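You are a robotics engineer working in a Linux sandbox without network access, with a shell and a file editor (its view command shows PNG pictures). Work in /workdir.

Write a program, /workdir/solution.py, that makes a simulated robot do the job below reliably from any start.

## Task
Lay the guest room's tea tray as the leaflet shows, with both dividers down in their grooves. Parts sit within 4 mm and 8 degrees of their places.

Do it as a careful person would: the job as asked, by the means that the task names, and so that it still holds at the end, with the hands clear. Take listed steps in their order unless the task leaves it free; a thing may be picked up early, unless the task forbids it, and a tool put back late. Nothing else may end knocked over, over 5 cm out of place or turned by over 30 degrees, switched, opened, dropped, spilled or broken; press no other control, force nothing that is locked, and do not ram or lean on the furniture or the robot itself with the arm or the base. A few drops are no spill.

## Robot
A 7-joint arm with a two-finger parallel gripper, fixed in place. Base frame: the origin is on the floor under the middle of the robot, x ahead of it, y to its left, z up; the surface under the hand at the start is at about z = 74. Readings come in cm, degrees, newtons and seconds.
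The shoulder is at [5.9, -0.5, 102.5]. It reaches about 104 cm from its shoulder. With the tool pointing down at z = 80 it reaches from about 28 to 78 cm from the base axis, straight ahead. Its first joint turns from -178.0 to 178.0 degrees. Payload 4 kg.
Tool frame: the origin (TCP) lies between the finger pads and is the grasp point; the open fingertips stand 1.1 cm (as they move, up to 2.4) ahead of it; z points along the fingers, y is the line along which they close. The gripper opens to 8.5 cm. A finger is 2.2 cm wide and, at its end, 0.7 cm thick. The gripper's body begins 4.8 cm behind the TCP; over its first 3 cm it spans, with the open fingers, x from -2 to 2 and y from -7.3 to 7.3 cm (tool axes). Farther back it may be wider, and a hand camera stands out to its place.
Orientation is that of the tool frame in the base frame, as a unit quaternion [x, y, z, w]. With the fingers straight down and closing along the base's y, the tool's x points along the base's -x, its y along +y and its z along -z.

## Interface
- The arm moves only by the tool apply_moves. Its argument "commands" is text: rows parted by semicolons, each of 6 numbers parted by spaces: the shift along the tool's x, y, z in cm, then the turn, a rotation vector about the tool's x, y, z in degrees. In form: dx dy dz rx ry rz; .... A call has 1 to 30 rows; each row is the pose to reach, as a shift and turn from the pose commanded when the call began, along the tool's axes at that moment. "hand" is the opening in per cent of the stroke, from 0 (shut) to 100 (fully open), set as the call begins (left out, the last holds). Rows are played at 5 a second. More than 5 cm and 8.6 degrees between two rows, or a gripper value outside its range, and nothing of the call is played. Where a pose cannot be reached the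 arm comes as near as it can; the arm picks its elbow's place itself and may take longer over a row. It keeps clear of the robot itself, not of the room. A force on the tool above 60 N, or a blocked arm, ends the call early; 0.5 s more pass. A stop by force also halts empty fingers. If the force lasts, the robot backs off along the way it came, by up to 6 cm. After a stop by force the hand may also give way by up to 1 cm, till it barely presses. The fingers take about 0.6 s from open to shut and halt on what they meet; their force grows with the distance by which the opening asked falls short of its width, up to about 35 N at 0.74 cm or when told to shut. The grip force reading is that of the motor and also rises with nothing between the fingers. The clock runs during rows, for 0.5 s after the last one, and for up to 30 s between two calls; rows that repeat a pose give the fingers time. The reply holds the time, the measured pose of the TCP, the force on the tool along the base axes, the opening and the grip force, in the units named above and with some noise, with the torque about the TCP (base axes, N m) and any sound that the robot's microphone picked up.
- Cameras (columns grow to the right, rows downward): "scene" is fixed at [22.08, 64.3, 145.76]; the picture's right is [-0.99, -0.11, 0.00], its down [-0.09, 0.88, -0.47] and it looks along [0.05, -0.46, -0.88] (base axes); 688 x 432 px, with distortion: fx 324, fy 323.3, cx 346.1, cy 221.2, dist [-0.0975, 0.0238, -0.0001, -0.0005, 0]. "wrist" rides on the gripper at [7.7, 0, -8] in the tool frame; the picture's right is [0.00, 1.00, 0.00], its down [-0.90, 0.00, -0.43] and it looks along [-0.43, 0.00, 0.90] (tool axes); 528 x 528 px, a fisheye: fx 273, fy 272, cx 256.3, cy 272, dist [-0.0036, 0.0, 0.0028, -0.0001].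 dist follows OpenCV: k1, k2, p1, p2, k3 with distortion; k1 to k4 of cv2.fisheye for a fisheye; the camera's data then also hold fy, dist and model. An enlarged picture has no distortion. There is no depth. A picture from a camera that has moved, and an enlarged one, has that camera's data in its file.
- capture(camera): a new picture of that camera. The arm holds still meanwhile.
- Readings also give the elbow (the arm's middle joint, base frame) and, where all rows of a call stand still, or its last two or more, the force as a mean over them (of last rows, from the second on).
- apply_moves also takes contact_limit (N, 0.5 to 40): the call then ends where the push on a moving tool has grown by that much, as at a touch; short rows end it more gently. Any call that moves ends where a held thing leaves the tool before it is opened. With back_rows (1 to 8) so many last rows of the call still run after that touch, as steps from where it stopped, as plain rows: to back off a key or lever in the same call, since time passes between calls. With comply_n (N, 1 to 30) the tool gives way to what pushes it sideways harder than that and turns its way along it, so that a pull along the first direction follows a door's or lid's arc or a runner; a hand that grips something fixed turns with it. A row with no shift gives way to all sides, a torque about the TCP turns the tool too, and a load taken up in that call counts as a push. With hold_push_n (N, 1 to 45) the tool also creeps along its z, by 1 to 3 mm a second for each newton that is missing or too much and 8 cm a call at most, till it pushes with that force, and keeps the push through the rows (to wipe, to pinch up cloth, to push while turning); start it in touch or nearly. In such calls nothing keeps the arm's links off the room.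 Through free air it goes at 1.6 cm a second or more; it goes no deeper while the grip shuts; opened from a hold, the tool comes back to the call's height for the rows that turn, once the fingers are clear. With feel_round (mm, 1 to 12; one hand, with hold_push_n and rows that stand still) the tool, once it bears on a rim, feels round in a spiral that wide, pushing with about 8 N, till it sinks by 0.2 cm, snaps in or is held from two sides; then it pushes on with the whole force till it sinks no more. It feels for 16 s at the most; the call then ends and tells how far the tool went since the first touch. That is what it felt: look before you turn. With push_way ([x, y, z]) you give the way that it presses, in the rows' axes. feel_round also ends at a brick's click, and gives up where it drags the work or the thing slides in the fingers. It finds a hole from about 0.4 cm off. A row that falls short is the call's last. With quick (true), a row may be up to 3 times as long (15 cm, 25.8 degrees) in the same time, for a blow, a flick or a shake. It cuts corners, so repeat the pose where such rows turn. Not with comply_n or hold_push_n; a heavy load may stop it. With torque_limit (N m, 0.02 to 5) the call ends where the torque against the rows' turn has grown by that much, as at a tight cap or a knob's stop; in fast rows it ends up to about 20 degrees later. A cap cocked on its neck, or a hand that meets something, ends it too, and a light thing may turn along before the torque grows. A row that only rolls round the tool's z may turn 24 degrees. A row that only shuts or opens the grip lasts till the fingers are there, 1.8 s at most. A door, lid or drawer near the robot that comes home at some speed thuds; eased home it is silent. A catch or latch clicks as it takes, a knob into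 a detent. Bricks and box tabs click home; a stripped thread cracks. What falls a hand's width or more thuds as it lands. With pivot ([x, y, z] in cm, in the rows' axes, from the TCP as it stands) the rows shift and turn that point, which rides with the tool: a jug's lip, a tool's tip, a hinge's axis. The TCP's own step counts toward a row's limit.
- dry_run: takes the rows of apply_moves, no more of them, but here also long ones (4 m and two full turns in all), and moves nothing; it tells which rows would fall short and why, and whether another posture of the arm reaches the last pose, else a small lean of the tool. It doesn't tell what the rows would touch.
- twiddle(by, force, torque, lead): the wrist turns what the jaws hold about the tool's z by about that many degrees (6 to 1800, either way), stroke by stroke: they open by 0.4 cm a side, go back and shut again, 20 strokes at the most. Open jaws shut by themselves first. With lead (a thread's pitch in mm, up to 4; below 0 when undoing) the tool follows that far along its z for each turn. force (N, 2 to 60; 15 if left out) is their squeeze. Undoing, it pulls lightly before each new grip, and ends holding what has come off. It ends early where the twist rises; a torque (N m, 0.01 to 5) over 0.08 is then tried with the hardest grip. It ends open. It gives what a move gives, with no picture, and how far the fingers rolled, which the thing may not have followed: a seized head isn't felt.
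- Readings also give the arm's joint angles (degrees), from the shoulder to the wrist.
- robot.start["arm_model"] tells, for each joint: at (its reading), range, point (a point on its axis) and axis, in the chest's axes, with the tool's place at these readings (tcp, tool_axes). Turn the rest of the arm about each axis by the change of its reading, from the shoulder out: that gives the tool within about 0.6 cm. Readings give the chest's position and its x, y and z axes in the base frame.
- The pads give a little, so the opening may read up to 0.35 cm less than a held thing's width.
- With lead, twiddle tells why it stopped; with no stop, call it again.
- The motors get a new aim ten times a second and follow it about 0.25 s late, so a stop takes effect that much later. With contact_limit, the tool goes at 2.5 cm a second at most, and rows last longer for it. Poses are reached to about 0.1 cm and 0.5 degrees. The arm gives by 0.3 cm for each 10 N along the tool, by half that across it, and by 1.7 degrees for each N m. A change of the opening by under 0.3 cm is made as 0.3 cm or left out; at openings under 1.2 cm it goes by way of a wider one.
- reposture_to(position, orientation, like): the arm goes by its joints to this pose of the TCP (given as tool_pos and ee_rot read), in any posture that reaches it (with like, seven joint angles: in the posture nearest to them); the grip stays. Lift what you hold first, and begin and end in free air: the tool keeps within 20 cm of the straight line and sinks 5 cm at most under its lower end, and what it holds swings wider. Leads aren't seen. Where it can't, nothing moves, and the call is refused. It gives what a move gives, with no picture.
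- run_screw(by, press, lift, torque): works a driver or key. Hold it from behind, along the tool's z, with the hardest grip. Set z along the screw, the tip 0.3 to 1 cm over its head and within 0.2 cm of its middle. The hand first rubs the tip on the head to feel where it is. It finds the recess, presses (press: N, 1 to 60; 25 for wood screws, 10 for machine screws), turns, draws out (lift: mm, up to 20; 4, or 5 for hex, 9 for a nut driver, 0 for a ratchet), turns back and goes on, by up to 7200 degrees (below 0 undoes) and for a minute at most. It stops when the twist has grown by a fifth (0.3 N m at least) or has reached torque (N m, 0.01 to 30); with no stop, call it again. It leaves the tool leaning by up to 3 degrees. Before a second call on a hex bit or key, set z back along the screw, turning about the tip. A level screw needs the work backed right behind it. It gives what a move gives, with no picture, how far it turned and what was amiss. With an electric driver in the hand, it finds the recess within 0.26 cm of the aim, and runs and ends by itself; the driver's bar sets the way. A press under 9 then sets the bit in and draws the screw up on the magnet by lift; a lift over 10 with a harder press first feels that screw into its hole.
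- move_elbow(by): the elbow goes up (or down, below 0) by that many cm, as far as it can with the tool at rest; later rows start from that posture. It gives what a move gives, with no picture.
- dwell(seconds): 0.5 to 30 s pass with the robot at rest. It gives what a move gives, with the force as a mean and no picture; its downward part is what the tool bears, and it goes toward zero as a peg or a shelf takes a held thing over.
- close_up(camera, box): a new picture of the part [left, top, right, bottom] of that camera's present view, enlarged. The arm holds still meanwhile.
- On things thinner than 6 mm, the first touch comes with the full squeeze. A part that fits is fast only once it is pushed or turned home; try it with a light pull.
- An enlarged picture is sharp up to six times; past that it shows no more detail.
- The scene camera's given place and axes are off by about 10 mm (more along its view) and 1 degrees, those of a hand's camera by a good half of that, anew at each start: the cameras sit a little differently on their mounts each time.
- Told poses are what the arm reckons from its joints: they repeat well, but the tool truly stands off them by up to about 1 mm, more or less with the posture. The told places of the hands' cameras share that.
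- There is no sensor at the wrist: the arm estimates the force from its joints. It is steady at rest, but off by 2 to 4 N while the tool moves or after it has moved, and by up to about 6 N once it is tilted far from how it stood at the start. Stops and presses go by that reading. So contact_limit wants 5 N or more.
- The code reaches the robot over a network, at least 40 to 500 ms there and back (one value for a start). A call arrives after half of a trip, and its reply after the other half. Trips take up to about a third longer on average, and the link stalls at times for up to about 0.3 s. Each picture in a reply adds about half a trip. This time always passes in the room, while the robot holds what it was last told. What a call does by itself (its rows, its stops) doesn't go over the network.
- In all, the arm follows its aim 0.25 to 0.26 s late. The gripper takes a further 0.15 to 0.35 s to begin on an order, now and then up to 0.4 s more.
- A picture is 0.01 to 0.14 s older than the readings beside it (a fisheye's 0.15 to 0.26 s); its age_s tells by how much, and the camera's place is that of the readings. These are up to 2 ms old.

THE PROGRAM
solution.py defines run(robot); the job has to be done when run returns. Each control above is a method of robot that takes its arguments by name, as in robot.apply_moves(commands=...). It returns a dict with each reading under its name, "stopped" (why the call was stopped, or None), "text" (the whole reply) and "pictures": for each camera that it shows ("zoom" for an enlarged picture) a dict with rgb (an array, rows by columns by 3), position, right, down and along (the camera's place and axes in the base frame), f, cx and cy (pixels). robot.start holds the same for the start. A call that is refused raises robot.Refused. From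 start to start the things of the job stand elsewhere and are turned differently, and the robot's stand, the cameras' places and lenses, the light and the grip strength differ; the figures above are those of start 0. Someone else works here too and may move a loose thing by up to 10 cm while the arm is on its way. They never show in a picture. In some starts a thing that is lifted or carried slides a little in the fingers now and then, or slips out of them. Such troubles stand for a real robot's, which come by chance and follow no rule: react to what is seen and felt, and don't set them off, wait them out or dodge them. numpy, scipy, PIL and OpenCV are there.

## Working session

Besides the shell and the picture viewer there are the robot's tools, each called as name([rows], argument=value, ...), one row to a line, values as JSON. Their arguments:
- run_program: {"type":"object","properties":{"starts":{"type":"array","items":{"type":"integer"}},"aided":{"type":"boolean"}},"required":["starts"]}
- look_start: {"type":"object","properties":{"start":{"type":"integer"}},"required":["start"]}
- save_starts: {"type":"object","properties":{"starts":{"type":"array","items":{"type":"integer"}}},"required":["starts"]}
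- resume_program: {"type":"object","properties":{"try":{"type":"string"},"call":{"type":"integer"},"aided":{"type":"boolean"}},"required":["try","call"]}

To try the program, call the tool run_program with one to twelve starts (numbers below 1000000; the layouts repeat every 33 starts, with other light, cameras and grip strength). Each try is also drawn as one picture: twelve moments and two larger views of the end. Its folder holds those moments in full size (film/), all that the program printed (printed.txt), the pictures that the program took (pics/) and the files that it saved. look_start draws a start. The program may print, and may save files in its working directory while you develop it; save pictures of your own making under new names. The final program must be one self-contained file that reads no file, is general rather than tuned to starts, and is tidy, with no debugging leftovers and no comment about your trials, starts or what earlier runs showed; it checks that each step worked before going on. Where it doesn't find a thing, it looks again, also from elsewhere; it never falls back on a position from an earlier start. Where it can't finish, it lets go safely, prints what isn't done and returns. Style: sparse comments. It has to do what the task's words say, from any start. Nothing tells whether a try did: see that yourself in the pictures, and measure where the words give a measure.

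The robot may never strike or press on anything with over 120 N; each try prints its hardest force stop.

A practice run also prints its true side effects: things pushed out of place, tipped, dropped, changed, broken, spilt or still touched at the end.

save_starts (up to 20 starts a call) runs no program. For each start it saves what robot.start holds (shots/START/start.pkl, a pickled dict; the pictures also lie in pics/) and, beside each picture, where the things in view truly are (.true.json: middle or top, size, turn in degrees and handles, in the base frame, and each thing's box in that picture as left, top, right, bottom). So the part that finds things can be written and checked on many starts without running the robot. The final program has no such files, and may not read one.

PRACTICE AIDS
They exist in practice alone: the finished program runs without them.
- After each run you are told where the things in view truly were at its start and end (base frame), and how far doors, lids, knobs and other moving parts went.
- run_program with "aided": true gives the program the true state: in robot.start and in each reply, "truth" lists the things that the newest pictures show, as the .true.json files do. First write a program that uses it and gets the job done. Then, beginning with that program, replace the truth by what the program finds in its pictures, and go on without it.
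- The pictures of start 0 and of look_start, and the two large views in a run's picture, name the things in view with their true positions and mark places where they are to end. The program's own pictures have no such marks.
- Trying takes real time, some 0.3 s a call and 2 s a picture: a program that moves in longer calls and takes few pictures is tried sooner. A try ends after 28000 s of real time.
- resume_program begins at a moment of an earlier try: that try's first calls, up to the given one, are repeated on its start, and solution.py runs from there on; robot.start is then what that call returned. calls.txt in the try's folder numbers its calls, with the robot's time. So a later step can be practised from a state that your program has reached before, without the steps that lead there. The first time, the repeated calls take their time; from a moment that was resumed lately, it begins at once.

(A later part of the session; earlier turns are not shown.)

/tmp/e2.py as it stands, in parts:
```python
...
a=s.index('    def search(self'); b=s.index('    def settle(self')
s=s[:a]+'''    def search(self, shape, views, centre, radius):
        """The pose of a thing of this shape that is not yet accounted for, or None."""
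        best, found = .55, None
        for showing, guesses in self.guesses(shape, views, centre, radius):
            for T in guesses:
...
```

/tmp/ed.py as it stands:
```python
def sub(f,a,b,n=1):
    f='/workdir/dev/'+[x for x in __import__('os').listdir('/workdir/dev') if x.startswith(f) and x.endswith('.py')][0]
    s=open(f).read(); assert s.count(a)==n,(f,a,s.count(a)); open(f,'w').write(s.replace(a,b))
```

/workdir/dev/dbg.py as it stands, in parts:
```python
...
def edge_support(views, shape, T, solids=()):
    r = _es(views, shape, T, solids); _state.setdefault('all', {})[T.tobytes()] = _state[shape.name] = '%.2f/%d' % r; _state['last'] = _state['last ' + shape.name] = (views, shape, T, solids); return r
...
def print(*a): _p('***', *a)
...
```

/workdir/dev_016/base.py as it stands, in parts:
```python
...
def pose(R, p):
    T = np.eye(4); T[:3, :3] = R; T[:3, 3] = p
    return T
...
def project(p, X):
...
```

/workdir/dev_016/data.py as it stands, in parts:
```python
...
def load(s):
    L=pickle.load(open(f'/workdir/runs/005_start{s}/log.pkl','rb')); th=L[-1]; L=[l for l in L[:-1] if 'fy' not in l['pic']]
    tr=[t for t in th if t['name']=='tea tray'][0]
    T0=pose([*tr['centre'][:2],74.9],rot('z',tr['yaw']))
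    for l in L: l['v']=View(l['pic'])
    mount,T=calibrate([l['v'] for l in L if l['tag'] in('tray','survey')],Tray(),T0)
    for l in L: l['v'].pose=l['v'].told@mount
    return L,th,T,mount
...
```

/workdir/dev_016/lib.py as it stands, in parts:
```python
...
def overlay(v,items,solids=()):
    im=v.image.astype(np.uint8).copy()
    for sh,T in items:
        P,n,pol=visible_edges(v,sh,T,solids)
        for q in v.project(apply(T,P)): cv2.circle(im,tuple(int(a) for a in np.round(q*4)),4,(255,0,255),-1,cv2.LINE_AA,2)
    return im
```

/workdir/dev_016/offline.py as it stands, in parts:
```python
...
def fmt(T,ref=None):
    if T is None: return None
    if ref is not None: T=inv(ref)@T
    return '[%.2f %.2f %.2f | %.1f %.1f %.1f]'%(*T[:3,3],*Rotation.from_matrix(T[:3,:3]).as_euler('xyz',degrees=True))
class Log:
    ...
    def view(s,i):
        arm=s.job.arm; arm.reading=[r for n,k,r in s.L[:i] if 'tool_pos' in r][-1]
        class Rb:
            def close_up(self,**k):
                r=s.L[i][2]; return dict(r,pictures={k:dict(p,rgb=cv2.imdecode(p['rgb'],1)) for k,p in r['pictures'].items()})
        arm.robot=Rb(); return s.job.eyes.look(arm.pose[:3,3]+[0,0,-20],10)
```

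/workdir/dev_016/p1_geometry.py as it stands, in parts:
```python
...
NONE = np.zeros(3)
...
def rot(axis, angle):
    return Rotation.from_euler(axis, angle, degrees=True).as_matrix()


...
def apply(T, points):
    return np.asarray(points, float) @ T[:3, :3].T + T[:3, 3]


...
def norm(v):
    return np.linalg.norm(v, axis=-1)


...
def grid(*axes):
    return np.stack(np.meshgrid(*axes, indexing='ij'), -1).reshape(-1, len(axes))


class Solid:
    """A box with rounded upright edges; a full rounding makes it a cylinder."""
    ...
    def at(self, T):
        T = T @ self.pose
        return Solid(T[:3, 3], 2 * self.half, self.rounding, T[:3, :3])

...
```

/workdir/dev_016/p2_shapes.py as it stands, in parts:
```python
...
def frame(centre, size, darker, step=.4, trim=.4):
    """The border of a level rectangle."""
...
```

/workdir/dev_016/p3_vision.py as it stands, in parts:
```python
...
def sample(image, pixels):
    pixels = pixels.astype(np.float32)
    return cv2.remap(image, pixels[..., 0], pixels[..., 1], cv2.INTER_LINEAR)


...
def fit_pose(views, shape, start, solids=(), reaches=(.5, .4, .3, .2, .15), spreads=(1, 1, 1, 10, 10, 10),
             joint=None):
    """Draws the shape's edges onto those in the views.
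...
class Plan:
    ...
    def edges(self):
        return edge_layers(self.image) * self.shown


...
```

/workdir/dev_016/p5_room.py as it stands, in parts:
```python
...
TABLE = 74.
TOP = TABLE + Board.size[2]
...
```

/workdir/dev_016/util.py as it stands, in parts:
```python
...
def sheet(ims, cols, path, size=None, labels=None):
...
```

```bash
cd /workdir; cat dev/p7*.py; cat dev/offline.py dev/x7.py dev/dbg.py dev/build.sh /tmp/lp.py
```

```text
# ---------------------------------------------------------------- the job

# A slot that has had its tries in turn waits till the others are done.
TRIES_IN_TURN, TRIES_A_SLOT, TRIES_IN_ALL = 7, 10, 40


class Hands:
    """Picks parts up and sets them down. While one is held, in_hand is its pose in the tool's frame."""

    def __init__(self, arm, room, planner, eyes):
        self.arm, self.room, self.planner, self.eyes = arm, room, planner, eyes
        self.part = self.grasp = self.in_hand = self.as_taken = self.origin = None

    def hover(self, part, grasp, gap):
        """Looks at the part from just over its grasp. Gives whether that grasp still suits."""
        arm, before, goal = self.arm, part.pose, part.pose @ grasp.pose
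        arm.grip(grasp.opening(gap))
        above = backed(goal, HOVER)
        if arm.follow(self.planner.route(arm.eased(backed(above, 5))) + [above]) or not arm.is_at(above):
            raise self.planner.failure(goal, f'the hand does not get to the {part.shape.name}')
        if not self.eyes.refit(part, self.eyes.look(part.pose[:3, 3], 7)):
            raise self.planner.failure(goal, f'the {part.shape.name} is no longer there')
        shift, angle = offset(part.shape, part.pose, before)
        cost = self.planner.cost_at(part.pose @ grasp.pose, grasp, gap, self.room.floors(), self.room.things(part))
        return shift < .8 and angle < 10 and cost < np.inf

    def pick(self, part, grasp, gap):
        arm, goal = self.arm, part.pose @ grasp.pose
        arm.follow([backed(goal, 4.5)])
        arm.follow([goal], .5, contact_limit=7)
        arrived = arm.is_at(goal)
        for squeeze in (.3, .6):
            if arrived and arm.reading['gripper_force'] < part.shape.force:
                arm.grip(grasp.width - squeeze)
        if not arm.squeezes or abs(arm.opening - grasp.width) > .7:
            arm.grip(grasp.opening(gap))
            part.lose()
            raise self.planner.failure(goal, f'the {part.shape.name} was not caught')
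        self.in_hand = self.as_taken = inv(arm.pose) @ part.pose
        self.in_hand[1, 3] = inv(grasp.pose)[1, 3]
        self.part, self.grasp, self.origin = part, grasp, part.pose
        part.lose()

    def carry(self, poses, pace, **options):
        stopped = self.arm.follow(poses, pace, **options)
        if not self.arm.squeezes:
            part, self.part = self.part, None
            part.lose(apply(self.arm.pose @ self.in_hand, NONE))
            self.arm.grip(self.grasp.opening(TIGHT_GAP))
            raise Trouble(f'the {part.shape.name} slipped out')
        return stopped

    def bring(self, goal):
        """Carries the part to a pose in free air."""
        tool = goal @ inv(self.in_hand)
        route = self.planner.route(tool, apply(self.in_hand, self.part.shape.hull))
        if self.carry(route, 2.3) or not self.arm.is_at(tool):
            raise self.planner.failure(tool, 'the arm stopped short with its load')

    def look_in_hand(self):
        """Measures how the part sits in the fingers. Gives the view.

        It may have swung or slid down, but not sideways; that sets its distance, of which one picture is unsure.
        """
        shape, tool = self.part.shape, self.arm.pose
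        view = self.eyes.look(apply(tool @ self.in_hand, -UP), 7.5)
        hiding, aside = self.room.hiding(tool[:3, 3]), unit(np.cross(tool[:3, 1], UP))
        pads = pose((tip_ahead(self.grasp.width) - 1) * UP)
        between = apply(tool @ pads, grid((-1.1, 0, 1.1), [0], (-1, 0, 1)))
        loose = (.6, .2, .6, 3, 8, 4) if self.grasp.width > 1 else (.05, .05, .2, .4, 1, .4)
        unturned, reaches = np.minimum(loose, (.6, .1, .6, .05, .05, .05)), (.6, .5, .4, .3, .2, .15, .1)

        def fit(start, spreads, skip=0):
            T = fit_pose([view], shape, start, hiding, reaches[skip:], spreads, pose(start[:3, 3], tool[:3, :3]))
            drift = (T @ inv(self.as_taken) @ pads - tool @ pads)[:3, 3] @ aside
            score = edge_support([view], shape, T, hiding)[0] + .03 * (spreads is unturned) - min(abs(drift) / 4, .1)
            return score * (clearance(between, placed(shape.solids, T)) < .3), T, drift

        best = .36, None, None
        for swing, slide in itertools.product((0, 10, -10, 22, -22), (0, .7, 1.4, 2.1, 2.8)):
            fits = [fit(raised(tool @ pads @ pose(R=rot('y', swing)) @ inv(pads) @ self.in_hand, -slide), loose)]
            fits += [fit(raised(tool @ self.as_taken, -slide), unturned, skip) for skip in (0, 3) if not swing]
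            score, T, drift = max(fits, key=lambda fit: fit[0])
            best = max(best, (score - .04 * bool(swing or slide), T, drift), key=lambda fit: fit[0])
            if best[0] > .8:
                break
        _, T, drift = best
        if T is None:
            raise Trouble(f'the {shape.name} cannot be made out in the fingers')
        sight = unit(T[:3, 3] - view.eye)
        back = np.clip(drift * (sight @ aside) / ((sight @ aside) ** 2 + .1), -.4, .4)
        self.in_hand = inv(tool) @ pose(-back * sight) @ T
        return view

    def line_up(self, goal, height, in_tray):
        """Holds the part right over its goal, as the camera sees both. Gives the goal as it was seen."""
        seen = goal
        for _ in range(4):
            view = self.look_in_hand()
            held = self.arm.pose @ self.in_hand
            if in_tray:
                tray = self.eyes.tray_in([view], placed(self.part.shape.solids, held))
                if tray is None:
                    raise Trouble('the tray is not where it was')
                seen = tray @ inv(self.room.tray) @ goal
            if self.part.shape.is_round:
                seen = seen @ pose(R=rot('z', turn_of(seen[:3, :3].T @ held[:3, :3])[2]))
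            shift, angle = offset(self.part.shape, held, raised(seen, height))
            self.carry([raised(seen, height) @ inv(self.in_hand)], .6)
            if shift < .35 and angle < 3:
                break
        return seen

    def lower(self, goal):
        """Lowers the part till it stands or the fingers near a rim. Gives how much of that way was left."""
        tool, shape = goal @ inv(self.in_hand), self.part.shape
        around = near(self.room.floors() + self.room.things(), tool[:3, 3], 7)
        height = min(fall(apply(tool @ inv(self.grasp.pose), self.grasp.tips), shape.sink, around), shape.sink)
        if not self.carry([raised(tool, height + .5)], .35, contact_limit=6):
            self.carry([raised(tool, height - .08)], .12, contact_limit=6)
        return self.arm.pose[2, 3] - tool[2, 3] - height

    def release(self):
        arm, part = self.arm, self.part
        part.pose, self.part = arm.pose @ self.in_hand, None
        arm.grip(self.grasp.opening(part.shape.slack))
        self.withdraw()

    def withdraw(self):
        arm = self.arm
        arm.follow([backed(arm.pose, 4), arm.eased(backed(arm.pose, 8))], 1.5)

    def put(self, goal, depth, in_tray):
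        """Sets the part down at a goal that lies depth below the rim around it. Gives whether it went in."""
        height = SAG + depth + .1
        self.bring(raised(goal, height))
        for aside in (NONE, NONE, ALONG, -ALONG, ACROSS, -ACROSS):
            seen = self.line_up(goal, height, in_tray)
            if self.lower(seen @ pose(.2 * aside)) < .55 or not in_tray:
                self.release()
                return True
            self.carry([raised(seen, height) @ inv(self.in_hand)], 1)
        return False

    def let_go(self):
        """Ends whatever the hand was doing: a held part is set down where it came from."""
        if self.part is None:
            return self.withdraw()
        shape, goal = self.part.shape, self.origin
        swung = goal @ inv(self.as_taken) @ self.in_hand
        if offset(shape, swung, goal)[1] > 12:
            goal = resting(shape, swung[:3, :3], swung[:3, 3], apply(goal, shape.hull)[:, 2].min())
        with contextlib.suppress(Trouble):
            return self.put(goal, shape.rise - SAG, False)
        if self.part is not None:
            self.arm.follow([raised(self.arm.pose, -15)], .25, contact_limit=6)
            self.release()


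class Job:
    def __init__(self, robot):
        self.arm, self.room = Arm(robot), Room()
        self.planner = Planner(self.arm, self.room)
        self.eyes = Eyes(self.arm, self.room, self.planner)
        self.hands = Hands(self.arm, self.room, self.planner, self.eyes)

    def part_for(self, slot):
        """A loose part that is in the way on the tray, or else the one that makes for the shortest ways."""
        room = self.room
        parts = room.loose(slot.shape)
        slots = [slot] + [s for s in room.missing() if s.shape is slot.shape and s is not slot]
        if not parts:
            raise Trouble(f'no {slot.shape.name} was found')
        return min(itertools.permutations(parts), key=lambda order: (not room.on_tray(order[0]), sum(
            norm(p.pose[:3, 3] - room.goal(s)[:3, 3]) ** .9 for p, s in zip(order, slots))))[0]

    def next_move(self, part, slot):
        """The part goes to its slot, or else to where it can be taken better, or else a neighbour makes way.

        Gives the part to take, its transfer, and whether that ends in the slot.
        """
        plan = self.planner.into(part, part.pose, slot)
        if plan.grasp is not None:
            return part, plan, True
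        for other in self.room.loose_near(part):
            plan = self.planner.stopover(other, next(s for s in [slot] + SLOTS if s.shape is other.shape))
            if plan.grasp is not None:
                return other, plan, False
        part.lose()
        raise Trouble(f'the {part.shape.name} cannot be taken where it lies')

    def lay(self, slot):
        eyes, hands = self.eyes, self.hands
        eyes.find_lost(slot.shape)
        part = self.part_for(slot)
        if slot.holds(inv(self.room.tray) @ part.pose):
            eyes.inspect(part, slot)
            if part.slot is slot or part.pose is None:
                return
        eyes.check_around(part)
        if part.shape is CUP and part.pose[2, 2] < .5:
            eyes.tell_ends(part)
        for _ in range(3):
            taken, plan, direct = self.next_move(part, slot)
            if hands.hover(taken, plan.grasp, plan.gap):
                break
        else:
            raise Trouble(f'the pictures disagree on the {taken.shape.name}')
        hands.pick(taken, plan.grasp, plan.gap)
        if not hands.put(plan.goal, slot.depth if direct else 0, direct):
            hands.let_go()
            eyes.review()
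            raise Trouble(f'the {taken.shape.name} does not go down')
        if direct:
            eyes.inspect(part, slot)

    def do(self):
        self.eyes.set_up()
        tries, reviewed = collections.Counter(), False
        while sum(tries.values()) < TRIES_IN_ALL:
            slots = [slot for slot in self.room.missing() if tries[slot] < TRIES_A_SLOT]
            slot = min(slots, key=lambda slot: tries[slot] // TRIES_IN_TURN, default=None)
            if slot is None and reviewed:
                break
            tries[slot] += 1
            try:
                self.lay(slot) if slot else self.eyes.review()
                reviewed = slot is None
            except Trouble as trouble:
                print(f'{slot.name if slot else "last look"}: {trouble}')
                self.hands.let_go()


def run(robot):
    job = Job(robot)
    try:
        job.do()
    except Trouble as trouble:
        print(trouble)
    missing = job.room.missing()
    print('Not done: ' + ', '.join(slot.name for slot in missing) if missing else 'The tray is laid.')
import re,time
from lib import *
def parse(s):
    v=[float(x) for x in s.replace('|',' ').split()]; return pose(v[:3],Rotation.from_euler('xyz',v[3:],degrees=True).as_matrix())
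def fmt(T,ref=None):
    if T is None: return None
    if ref is not None: T=inv(ref)@T
    return '[%.2f %.2f %.2f | %.1f %.1f %.1f]'%(*T[:3,3],*Rotation.from_matrix(T[:3,:3]).as_euler('xyz',degrees=True))
class Log:
    def __init__(s,run):
        s.L=pickle.load(open(f'/workdir/runs/{run}/log.pkl','rb')); s.tr=open(f'/workdir/runs/{run}/trace.txt').read().split('\n')
        class R: start=s.L[0][2]
        s.job=j=Job(R); l=[l for l in s.tr if 'setup' in l][0]; P=[parse(x) for x in re.findall(r'\[(.*?)\]',l)]
        s.room=r=j.room; r.tray=P[0]; j.arm.mount=P[1]; r.board=P[0]@P[2]; r.rack=P[0]@P[3]
        for l in s.tr:
            if 'setup' in l: break
            if 'search' in l and '[' in l and 'rack' not in l:
                p=next(p for p in r.parts if p.pose is None and p.shape.name in l); p.pose=r.tray@parse(re.findall(r'\[(.*?)\]',l)[0])
    def views(s,a,b): return [(i,s.view(i)) for i in range(a,b+1) if s.L[i][0]=='close_up']
    def view(s,i):
        arm=s.job.arm; arm.reading=[r for n,k,r in s.L[:i] if 'tool_pos' in r][-1]
        class Rb:
            def close_up(self,**k):
                r=s.L[i][2]; return dict(r,pictures={k:dict(p,rgb=cv2.imdecode(p['rgb'],1)) for k,p in r['pictures'].items()})
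        arm.robot=Rb(); return s.job.eyes.look(arm.pose[:3,3]+[0,0,-20],10)


Eyes.search_all = lambda self, views: None
def _do(self):
    self.eyes.set_up()
    middle = apply(self.room.board, (0, 31, 12))
    for side, height, ahead, lean in ((0, 30, 3, 44), (60, 30, 3, 32), (-60, 30, 3, 32)):
        self.eyes.view(middle, side, height, 30, ahead, lean)
Job.do = _do


import pickle as _pk, time as _tm, traceback as _tb
_run = run
_CAP = 1500
class _Over(BaseException): pass
class _Rec:
    def __init__(s, robot):
        s.r = robot; s.start = robot.start; s.Refused = robot.Refused; s.log = [('start', {}, robot.start)]
    def __getattr__(s, name):
        def f(**kw):
            if _state['job'] and _state['job'].arm.reading['time'] > _CAP: raise _Over()
            r = getattr(s.r, name)(**kw)
            q = dict(r); q['pictures'] = {k: dict(p, rgb=cv2.imencode('.png', p['rgb'], [cv2.IMWRITE_PNG_COMPRESSION, 1])[1]) for k, p in r['pictures'].items()}
            s.log.append((name, kw, q))
            if r.get('stopped'): _p('   STOP', r['stopped'][:60], r.get('ft_force'), r.get('gripper_force'), r.get('opening'))
            if 'heard' in r.get('text', ''): _p('   SOUND', [l for l in r['text'].split(chr(10)) if 'heard' in l])
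            return r
        return f
_state = {'job': None, 'rec': None, 'lines': []}
def _p(*a):
    j = _state['job']
    _state['lines'].append('%3d %5.0f ' % (len(_state['rec'].log) - 1, j.arm.reading['time'] if j else 0) + ' '.join(str(x) for x in a))
def _f(T, ref=None):
    if T is None: return None
    if ref is not None: T = inv(ref) @ T
    return '[%.2f %.2f %.2f | %.1f %.1f %.1f]' % (*T[:3, 3], *Rotation.from_matrix(T[:3, :3]).as_euler('xyz', degrees=True))
def _wrap(cls, name, after):
    old = getattr(cls, name)
    def new(self, *a, **k):
        t = _tm.process_time(); r = old(self, *a, **k); after(self, r, _tm.process_time() - t, *a); return r
    setattr(cls, name, new)
_es = edge_support
def edge_support(views, shape, T, solids=()):
    r = _es(views, shape, T, solids); _state.setdefault('all', {})[T.tobytes()] = _state[shape.name] = '%.2f/%d' % r; _state['last'] = _state['last ' + shape.name] = (views, shape, T, solids); return r
def _sup(T): return None if T is None else _state['all'].get(T.tobytes())
_wrap(Job, '__init__', lambda s, r, t, *a: _state.update(job=s))
_wrap(Eyes, 'set_up', lambda s, r, t: _p('setup', _f(s.room.tray), 'mount', _f(s.arm.mount), 'board', _f(s.room.board, s.room.tray), 'rack', _f(s.room.rack, s.room.tray)))
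_wrap(Eyes, 'search', lambda s, r, t, sh, *a: _p(' search', sh.name, _f(r, s.room.tray), r is not None and '%.2f %.2f' % (_es(a[0], sh, r, s.room.hiding(r[:3, 3]))[0], colour_support(a[0], sh, r, s.room.hiding(r[:3, 3]))), '%.1fs' % t))
_wrap(Eyes, 'refit', lambda s, r, t, p, v, k=None: (k is None or not r) and _p(' refit', p.shape.name, _f(p.pose, s.room.tray), _state[p.shape.name]))
_wrap(Eyes, 'tray_in', lambda s, r, t, *a: _state.update(traymsg='tray %s %s' % (_f(r, s.room.tray), _state['tray'])) or (r is None and _p(_state['traymsg'])))
_wrap(Eyes, 'inspect', lambda s, r, t, p, sl: _p(' INSPECT', sl.name, 'OK' if p.slot else 'BAD', _f(p.pose, s.room.goal(sl)), _sup(p.pose) or _state[p.shape.name], _state['traymsg']))
def _plan(s, r, t, p, *a):
    if r[1] is None: return _p(' plan none %.1fs' % t)
    A, B = p.pose @ r[1].pose, r[3] @ r[1].pose
    _p(' plan', p.shape.name, 'cost %.0f/%.0f w %.1f gap %.2f' % (r[0], r[1].cost, r[1].width, r[2]), 'lean %.0f %.0f twist %.0f %.0f' % (angle_between(A[:3, 2], -UP), angle_between(B[:3, 2], -UP), s.arm.twist(A), s.arm.twist(B)), 'to', _f(r[3], s.room.tray), '%.1fs' % t)
_wrap(Planner, 'into', lambda s, r, t, p, st, sl: st is p.pose and _plan(s, r, t, p))
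_wrap(Planner, 'stopover', _plan)
_wrap(Hands, 'pick', lambda s, r, t, *a: _p(' picked open', s.arm.opening, 'force', s.arm.reading['gripper_force'], 'inhand', _f(s.grasp.pose @ s.in_hand)))
_wrap(Hands, 'look_in_hand', lambda s, r, t: _p(' inhand', _f(s.grasp.pose @ s.in_hand), '%.2f' % _es([r], s.part.shape, s.arm.pose @ s.in_hand, s.room.hiding(s.arm.pose[:3, 3]))[0], 'F', s.arm.reading['gripper_force'], '%.1fs' % t))
_wrap(Eyes, 'search', lambda s, r, t, sh, *a: _state.setdefault('found', []).append((len(_state['rec'].log) - 1, sh.name, r)))
_wrap(Hands, 'line_up', lambda s, r, t, g, h, i: _p(' lined', _f(s.arm.pose @ s.in_hand, raised(r, h)), _state.get('traymsg')))
_wrap(Hands, 'lower', lambda s, r, t, g, *a: _p(' lowered %.2f' % r, _f(s.arm.pose @ s.in_hand, g), s.arm.reading['ft_force']))
_wrap(Eyes, 'review', lambda s, r, t: _p('review', _state['traymsg']))
_print = print
def print(*a): _p('***', *a)
def run(robot):
    rec = _state['rec'] = _Rec(robot); _state['lines'].clear()
    try: _run(rec)
    except _Over: _p('*** time cap')
    except Exception: _p(_tb.format_exc())
    if type(robot).__name__ != 'Replay':
        _pk.dump(rec.log, open('log.pkl', 'wb')); open('trace.txt', 'w').write('\n'.join(_state['lines']) + '\n')
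        _print('\n'.join(l for l in _state['lines'] if '***' in l or 'Traceback' in l or 'BAD' in l)[-700:])
_ut = Arm.untangle
def _untangle(self):
    q = self.reading['joint angles']; was = self.fell_short or q[5] < 0; _ut(self)
    if was: _p(' UNTANGLE', q, self.reading['joint angles'])
Arm.untangle = _untangle
#!/bin/bash
cd /workdir; cat dev/p[0-9]_*.py > solution.py
[ "$1" = final ] || cat dev/dbg.py >> solution.py
[ -n "$2" ] && cat $2 >> solution.py
python3 -m py_compile solution.py && wc -l solution.py
import sys,pickle,cv2; sys.path.insert(0,'/workdir/dev')
from util import *
run,a,b=sys.argv[1],int(sys.argv[2]),int(sys.argv[3]); size=int(sys.argv[4]) if len(sys.argv)>4 else 380
L=pickle.load(open(f'/workdir/runs/{run}/log.pkl','rb'))
K=[k for k in range(a,min(b+1,len(L))) if L[k][0]=='close_up'][:24]
sheet([cv2.imdecode(L[k][2]['pictures']['zoom']['rgb'],1) for k in K],1920//size,'/tmp/a.png',size,[str(k) for k in K])
```

```bash
cd /workdir; cat > /tmp/lf.py <<'E'
import sys,pickle,cv2; sys.path.insert(0,'/workdir/dev')
from util import *
ims=[];lab=[]
for s in (50,52,53,54):
    L=pickle.load(open(f'/workdir/runs/018_start{s}/log.pkl','rb'))
    K=[k for k in range(len(L)) if L[k][0]=='close_up'][-3:]
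    for k in K: ims.append(cv2.imdecode(L[k][2]['pictures']['zoom']['rgb'],1)); lab.append(f'{s}:{k}')
sheet(ims,3,'/tmp/a.png',480,lab)
E
python3 /tmp/lf.py; cat runs/018_start50/trace.txt; cat dev/lib.py dev/util.py
```

```text
 17    26 setup [44.54 34.63 74.89 | -0.0 -0.0 -44.9] mount [-0.09 -0.10 0.37 | 0.1 0.2 -0.3] board [0.02 -2.52 0.01 | 0.0 0.0 -0.0] rack None
 23    40 *** Not done: left divider, right divider, tea carton, coffee carton, sugar carton, left milk pot, right milk pot, left biscuit carton, right biscuit carton, left cup, right cup
import os
_d=os.path.dirname(os.path.abspath(__file__))
for _f in sorted(f for f in os.listdir(_d) if f[0]=='p' and f[1].isdigit()):
    exec(compile(open(os.path.join(_d,_f)).read(),_f,'exec'))
from util import *
def overlay(v,items,solids=()):
    im=v.image.astype(np.uint8).copy()
    for sh,T in items:
        P,n,pol=visible_edges(v,sh,T,solids)
        for q in v.project(apply(T,P)): cv2.circle(im,tuple(int(a) for a in np.round(q*4)),4,(255,0,255),-1,cv2.LINE_AA,2)
    return im
import numpy as np, cv2, pickle
from PIL import Image
def sheet(ims, cols, path, size=None, labels=None):
    ims=[np.ascontiguousarray(i if i.ndim==3 else np.dstack([i]*3)).astype(np.uint8) for i in ims]
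    if size: ims=[cv2.resize(i,(size,int(size*i.shape[0]/i.shape[1])),interpolation=cv2.INTER_AREA) for i in ims]
    h=max(i.shape[0] for i in ims); w=max(i.shape[1] for i in ims)
    rows=(len(ims)+cols-1)//cols
    S=np.zeros((rows*h,cols*w,3),np.uint8)
    for k,i in enumerate(ims):
        i=i.copy()
        if labels: cv2.putText(i,str(labels[k]),(3,14),0,.45,(0,0,0),3); cv2.putText(i,str(labels[k]),(3,14),0,.45,(255,255,0),1)
        S[k//cols*h:k//cols*h+i.shape[0],k%cols*w:k%cols*w+i.shape[1]]=i
    Image.fromarray(S).save(path)
```

View /tmp/a.png

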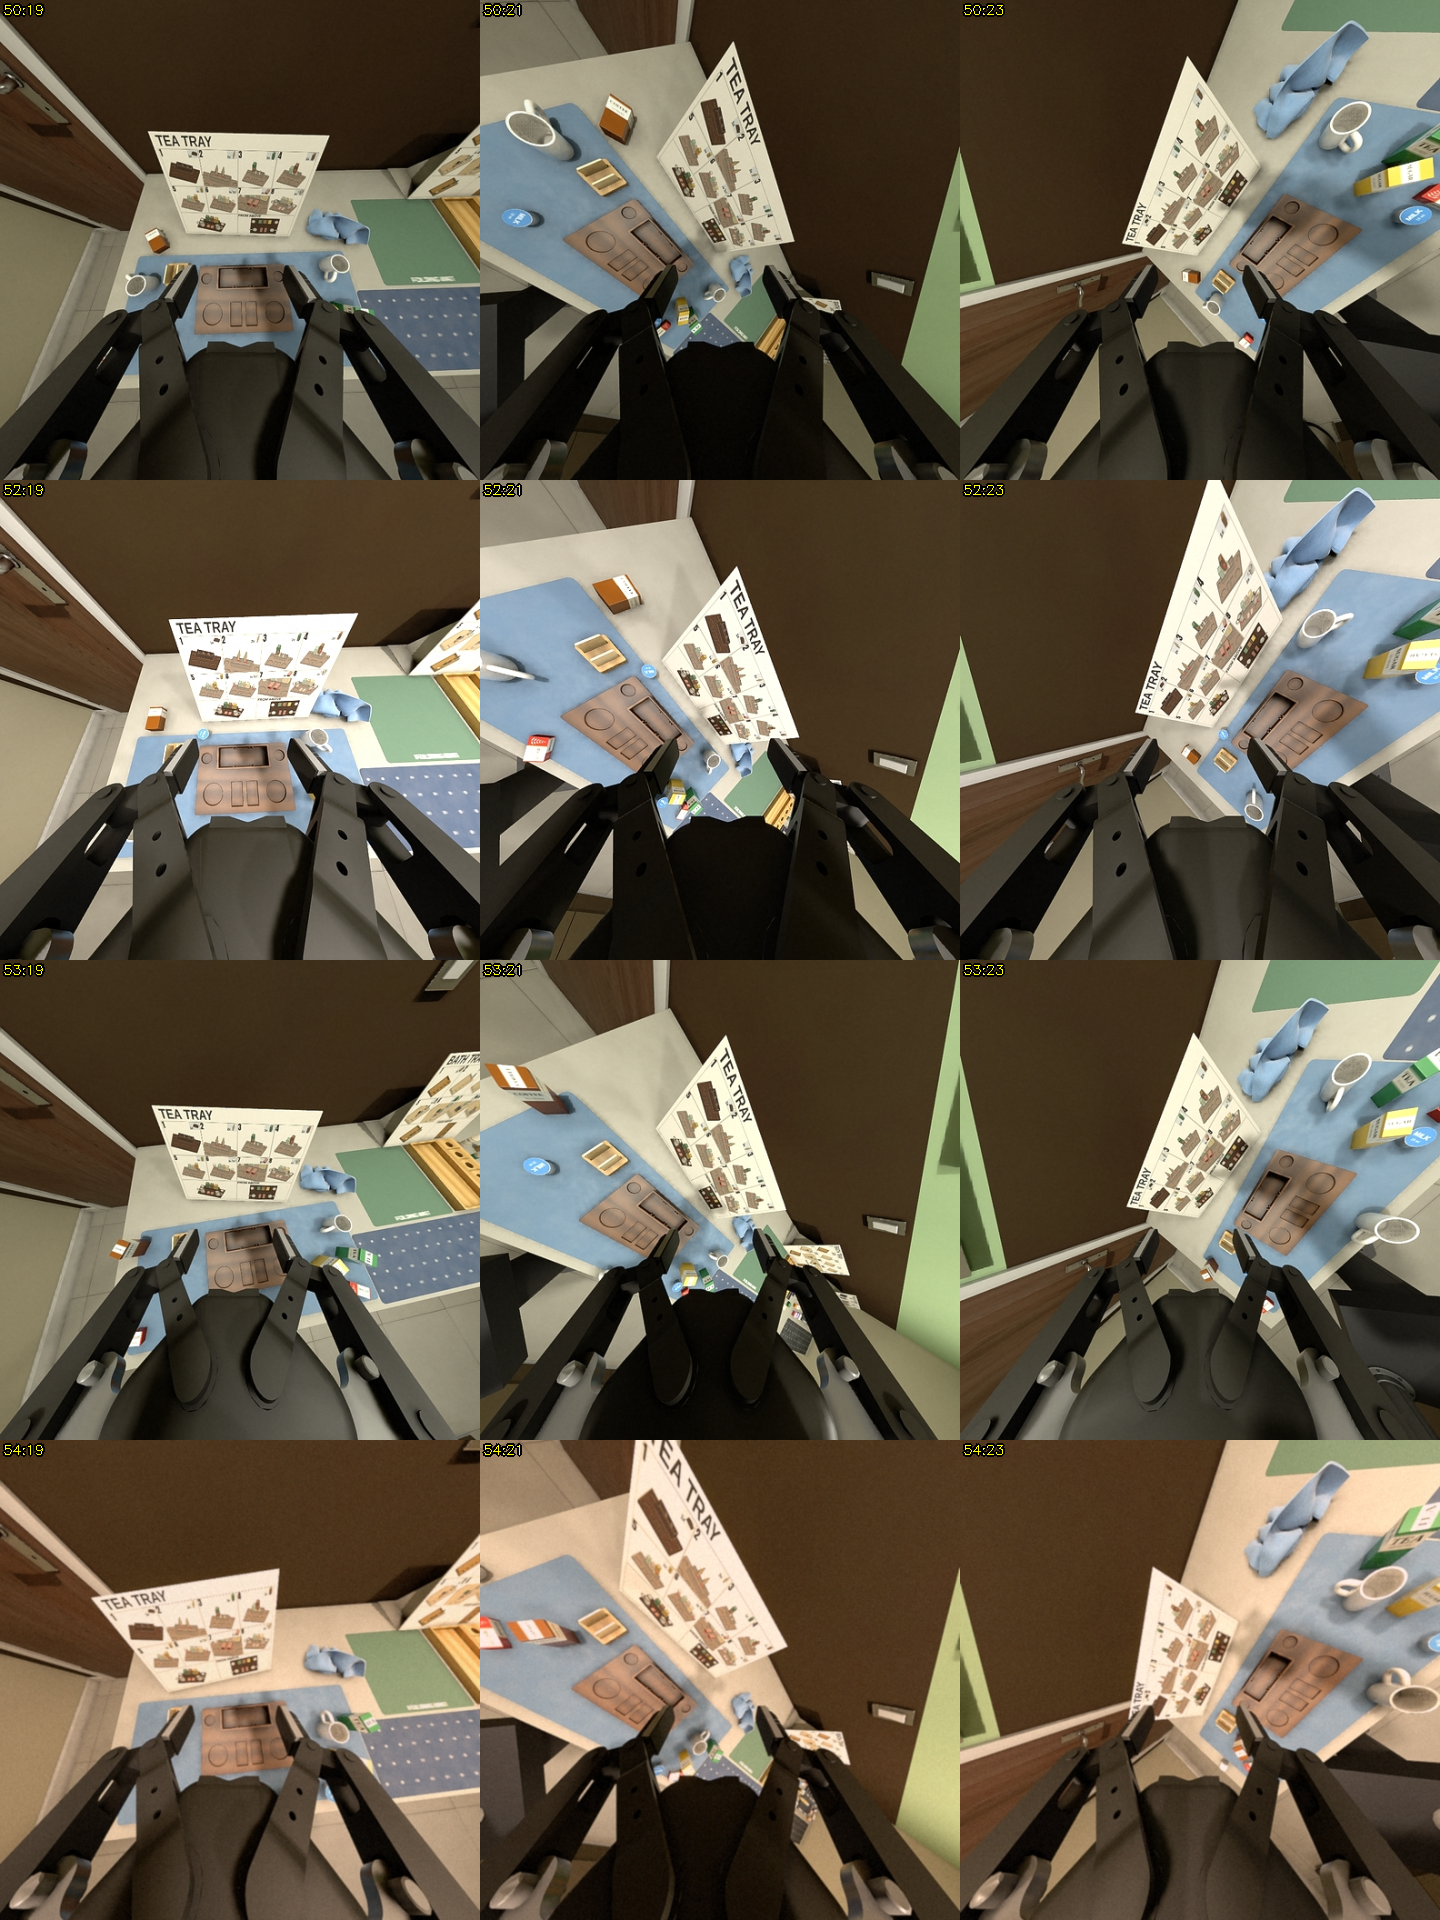

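```bash
cd /workdir; python3 - <<'E'
import re
s=open('dev/offline.py').read()
s=s.replace("r.rack=P[0]@P[3]","r.rack=P[0]@P[3] if len(P)>3 else None")
open('dev/offline.py','w').write(s)
E
cat > /tmp/lf2.py <<'E'
import sys; sys.path.insert(0,'/workdir/dev')
from offline import *
g=Log('018_start54')
for k in (0,23):
    for t in g.L[k][2]['truth']:
        print(k,t if 'leaflet' in str(t) or 'towel' in str(t) or 'cloth' in str(t) else t.get('name'))
E
python3 /tmp/lf2.py
```

```text
0 divider
0 small cup
0 milk pot
0 biscuit carton
0 divider
0 small cup
0 milk pot
0 biscuit carton
0 tea stick carton
0 coffee stick carton
0 sugar stick carton
0 tea tray
0 blue work board
23 divider
23 small cup
23 milk pot
23 biscuit carton
23 divider
23 small cup
23 milk pot
23 biscuit carton
23 tea stick carton
23 coffee stick carton
23 sugar stick carton
23 {'name': 'tea tray leaflet', 'centre': [59.2, 55.6, 87.3], 'size': [42.0, 19.3, 26.5], 'yaw': -37.0, 'tilt': 0, 'foot_top_z': [74.0, 100.5]}
23 tea tray
23 blue work board
```

```bash
cd /workdir; cat > /tmp/e20.py <<'E'
import sys; sys.path.insert(0,'/tmp')
from ed import sub
sub('p2','''def offset(shape, T, goal):''','''class Leaflet(Shape):
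    """A tent card, about the middle of its front foot; y points to its back."""
    name = 'leaflet'

    def __init__(self):
        lean = pose(R=rot('x', 63.2)) @ pose((0, 14.85, 0))
        self.edges = frame(NONE, (42, 29.7), 1, 1., 1.) @ lean[:3, :3].T
        self.edges[:, 0] += lean[:3, 3]
        self.solids = [Solid((0, 0, -8.5), (42, 29.7, 17)).at(lean)]


def offset(shape, T, goal):''')
E
python3 /tmp/e20.py; cat > /tmp/lf3.py <<'E'
import sys; sys.path.insert(0,'/workdir/dev')
from offline import *
LF=Leaflet(); ims=[]
for s in (50,52,53,54,55,38,42,73,77,80):
    g=Log(f'018_start{s}'); r=g.room
    K=[k for k in range(len(g.L)) if g.L[k][0]=='close_up'][-3:]
    t=[t for k in K for t in g.L[k][2]['truth'] if t['name']=='tea tray leaflet'][0]
    true=pose([*t['centre'][:2],74],rot('z',t['yaw']))@pose((0,-9.65,0))
    V=[g.view(k) for k in K]
    print(s,'true',fmt(true,r.board),'sup',['%.2f'%edge_support([v],LF,true)[0] for v in V])
    for name,views in (('0',V[:1]),('1',V[1:2]),('2',V[2:]),('all',V)):
        t0=time.time()
        fits=[fit_pose(views,LF,r.board@pose((x,23.5,TABLE-TOP),rot('z',a)),(),(4,3,2,1.5,1,.6,.4),(6,6,.01,.01,.01,10)) for x in (-12,-6,0,6,12) for a in (-10,0,10)]
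        sc=[edge_support(views,LF,T)[0] for T in fits]; T=fits[np.argmax(sc)]
        print('   ',name,fmt(T,true),'%.2f'%max(sc),sum(norm(F[:3,3]-T[:3,3])<.5 for F in fits),'next %.2f'%max([c for c,F in zip(sc,fits) if norm(F[:3,3]-T[:3,3])>1.5],default=0),'%.1fs'%(time.time()-t0))
        if name=='0': ims.append(overlay(V[0],[(LF,T)]))
sheet(ims[:6],3,'/tmp/a.png',600)
E
python3 /tmp/lf3.py
```

```text
50 true [-1.27 24.87 -0.90 | 0.0 0.0 -3.1] sup ['0.56', '0.56', '0.59']
    0 [0.96 1.06 -0.00 | -0.0 0.0 2.6] 0.61 2 next 0.43 0.2s
    1 [1.23 0.86 0.00 | -0.0 -0.0 3.1] 0.67 3 next 0.55 0.2s
    2 [1.10 0.99 -0.00 | 0.0 0.0 3.4] 0.67 2 next 0.48 0.2s
    all [1.02 0.98 -0.00 | -0.0 -0.0 3.0] 0.65 3 next 0.49 0.4s
52 true [5.63 22.17 -0.89 | 0.0 0.0 -0.1] sup ['0.58', '0.62', '0.53']
    0 [0.05 0.14 -0.01 | -0.0 0.0 0.4] 0.60 2 next 0.43 0.2s
    1 [1.25 0.85 -0.01 | 0.0 -0.0 3.3] 0.64 1 next 0.63 0.2s
    2 [-0.26 1.72 -0.01 | -0.0 0.0 0.3] 0.63 1 next 0.61 0.2s
    all [-0.26 1.62 -0.01 | -0.0 0.0 0.3] 0.61 2 next 0.60 0.5s
53 true [-1.57 23.61 -0.89 | 0.0 0.0 -11.0] sup ['0.55', '0.55', '0.53']
    0 [-0.73 1.69 -0.01 | -0.0 0.0 -0.1] 0.62 1 next 0.62 0.2s
    1 [1.50 0.82 -0.01 | -0.0 -0.0 4.0] 0.69 3 next 0.54 0.2s
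    2 [0.97 1.16 -0.01 | -0.0 0.0 3.3] 0.67 4 next 0.49 0.2s
    all [-0.69 1.74 -0.01 | -0.0 0.0 0.1] 0.63 1 next 0.62 0.5s
54 true [-8.12 23.16 -0.89 | 0.0 0.0 8.0] sup ['0.57', '0.58', '0.62']
    0 [0.09 0.28 -0.01 | -0.0 -0.0 0.1] 0.64 4 next 0.37 0.2s
    1 [1.43 1.08 -0.01 | -0.0 -0.0 3.8] 0.65 1 next 0.60 0.2s
    2 [-0.02 0.20 -0.01 | -0.0 -0.0 0.1] 0.67 2 next 0.53 0.2s
    all [0.04 0.18 -0.01 | -0.0 -0.0 0.2] 0.65 2 next 0.44 0.5s
55 true [-9.59 24.15 -0.89 | 0.0 0.0 -9.0] sup ['0.59', '0.58', '0.64']
    0 [0.02 0.19 -0.01 | -0.0 -0.0 0.2] 0.63 2 next 0.40 0.2s
    1 [1.18 0.98 -0.01 | 0.0 0.0 3.6] 0.66 5 next 0.46 0.2s
    2 [0.76 1.08 -0.01 | 0.0 0.0 3.0] 0.63 5 next 0.43 0.2s
    all [0.87 1.04 -0.01 | 0.0 0.0 3.0] 0.63 5 next 0.46 0.5s
38 true [-3.00 24.80 -0.89 | 0.0 0.0 13.9] sup ['0.59', '0.59', '0.56']
    0 [-0.09 0.17 -0.01 | -0.0 0.0 -0.0] 0.62 3 next 0.44 0.2s
    1 [-1.02 0.74 -0.01 | -0.0 0.0 -3.4] 0.54 4 next 0.46 0.2s
    2 [-0.08 0.17 -0.01 | -0.0 -0.0 -0.0] 0.62 3 next 0.44 0.2s
    all [-0.06 0.14 -0.01 | -0.0 -0.0 0.0] 0.63 2 next 0.44 0.5s
42 true [-7.16 21.37 -0.89 | 0.0 0.0 -6.0] sup ['0.60', '0.46', '0.58']
    0 [1.18 1.15 -0.01 | 0.0 0.0 3.5] 0.63 4 next 0.45 0.2s
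    1 [-0.64 1.65 -0.01 | 0.0 -0.0 0.1] 0.55 3 next 0.50 0.2s
    2 [0.79 0.88 -0.01 | 0.0 0.0 2.9] 0.62 3 next 0.61 0.2s
    all [0.90 0.91 -0.01 | -0.0 -0.0 2.8] 0.61 3 next 0.59 0.5s
73 true [-1.15 23.18 -0.89 | 0.0 0.0 5.9] sup ['0.57', '0.56', '0.56']
    0 [-0.21 0.32 -0.01 | -0.0 -0.0 -0.3] 0.63 4 next 0.39 0.2s
    1 [-0.06 0.18 -0.01 | -0.0 0.0 -0.2] 0.60 1 next 0.47 0.2s
    2 [-0.17 0.22 -0.01 | -0.0 -0.0 -0.2] 0.64 4 next 0.44 0.2s
    all [-0.13 0.22 -0.01 | -0.0 -0.0 -0.2] 0.64 4 next 0.43 0.4s
77 true [-1.08 24.97 -0.90 | 0.0 0.0 -2.0] sup ['0.59', '0.60', '0.59']
    0 [0.02 0.10 0.00 | -0.0 0.0 0.1] 0.62 5 next 0.40 0.2s
    1 [1.53 0.74 -0.00 | -0.0 -0.0 4.4] 0.61 1 next 0.61 0.2s
    2 [1.28 1.09 0.00 | -0.0 0.0 4.1] 0.62 2 next 0.62 0.2s
    all [0.02 0.08 -0.00 | -0.0 -0.0 0.3] 0.63 4 next 0.40 0.4s
80 true [0.20 24.44 -0.88 | 0.0 0.0 -8.0] sup ['0.54', '0.58', '0.57']
    0 [1.23 0.92 -0.02 | -0.0 -0.0 3.4] 0.61 3 next 0.43 0.2s
    1 [1.38 0.88 -0.02 | -0.0 0.0 3.2] 0.67 4 next 0.52 0.2s
    2 [1.41 1.00 -0.02 | -0.0 -0.0 3.7] 0.66 4 next 0.51 0.2s
    all [1.28 0.93 -0.02 | -0.0 -0.0 3.3] 0.66 4 next 0.49 0.5s
```

```bash
cd /workdir; cat > /tmp/lf4.py <<'E'
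import sys; sys.path.insert(0,'/workdir/dev')
from offline import *
LF=Leaflet(); ims=[]
for s in (50,80):
    g=Log(f'018_start{s}'); r=g.room
    K=[k for k in range(len(g.L)) if g.L[k][0]=='close_up'][-3:]
    t=[t for k in K for t in g.L[k][2]['truth'] if t['name']=='tea tray leaflet'][0]
    true=pose([*t['centre'][:2],74],rot('z',t['yaw']))@pose((0,-9.65,0))
    v=g.view(K[0])
    P=apply(true@pose(R=rot('x',63.2)),grid(np.arange(33,-3,-.04),np.arange(-24,24,.05),[0.])[:,[1,0,2]]).reshape(900,-1,3)
    im=sample(v.image,v.project(P)).astype(np.uint8).copy()
    cv2.rectangle(im,(60,int(3.3/.04)),(900,int(33/.04)),(255,0,255),1)
    ims.append(im)
sheet(ims,2,'/tmp/a.png')
E
python3 /tmp/lf4.py
```

```text
(no output)
```

View /tmp/a.png

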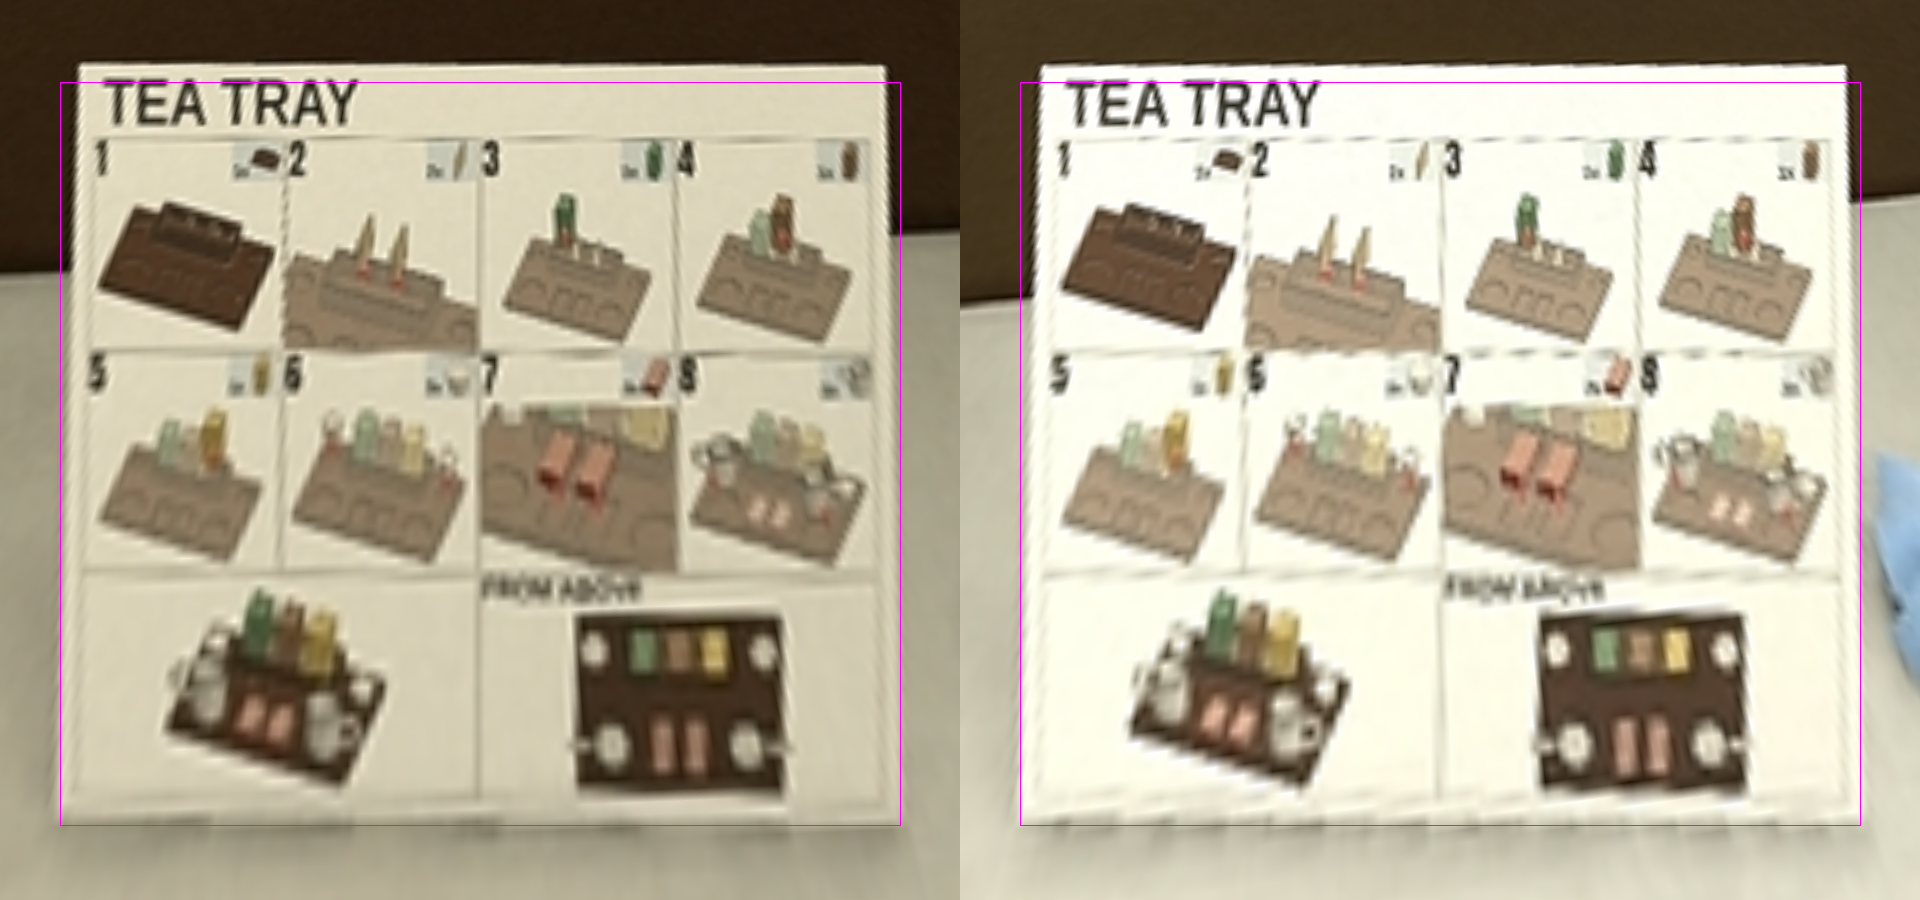

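```bash
cd /workdir; cat > /tmp/lf5.py <<'E'
import sys; sys.path.insert(0,'/workdir/dev')
from offline import *
D=[]
for s in (50,52,53,54,55,38,42,73,77,80):
    g=Log(f'018_start{s}'); r=g.room
    K=[k for k in range(len(g.L)) if g.L[k][0]=='close_up'][-3:]
    t=[t for k in K for t in g.L[k][2]['truth'] if t['name']=='tea tray leaflet'][0]
    D.append(([g.view(k) for k in K],pose([*t['centre'][:2],74],rot('z',t['yaw']))@pose((0,-9.65,0))))
res=[]
for back in np.arange(14,17.1,.25):
  for z in np.arange(25.5,27.1,.25):
    LF=Leaflet(); L=np.hypot(back,z); lean=pose(R=rot('x',np.degrees(np.arctan2(z,back))))@pose((0,L/2,0))
    LF.edges=frame(NONE,(42,L),1,1.,1.)@lean[:3,:3].T; LF.edges[:,0]+=lean[:3,3]; LF.solids=[]
    res.append((np.mean([edge_support(V,LF,T)[0] for V,T in D]),back,z,L,np.degrees(np.arctan2(z,back))))
for r in sorted(res)[::-1][:8]: print(np.round(r,2))
E
python3 /tmp/lf5.py
```

```text
[ 0.9  14.75 26.75 30.55 61.13]
[ 0.9  15.   26.5  30.45 60.49]
[ 0.88 15.   26.75 30.67 60.72]
[ 0.87 15.25 26.5  30.57 60.08]
[ 0.87 14.5  26.75 30.43 61.54]
[ 0.86 14.5  27.   30.65 61.76]
[ 0.86 14.75 26.5  30.33 60.9 ]
[ 0.85 15.25 26.25 30.36 59.85]
```

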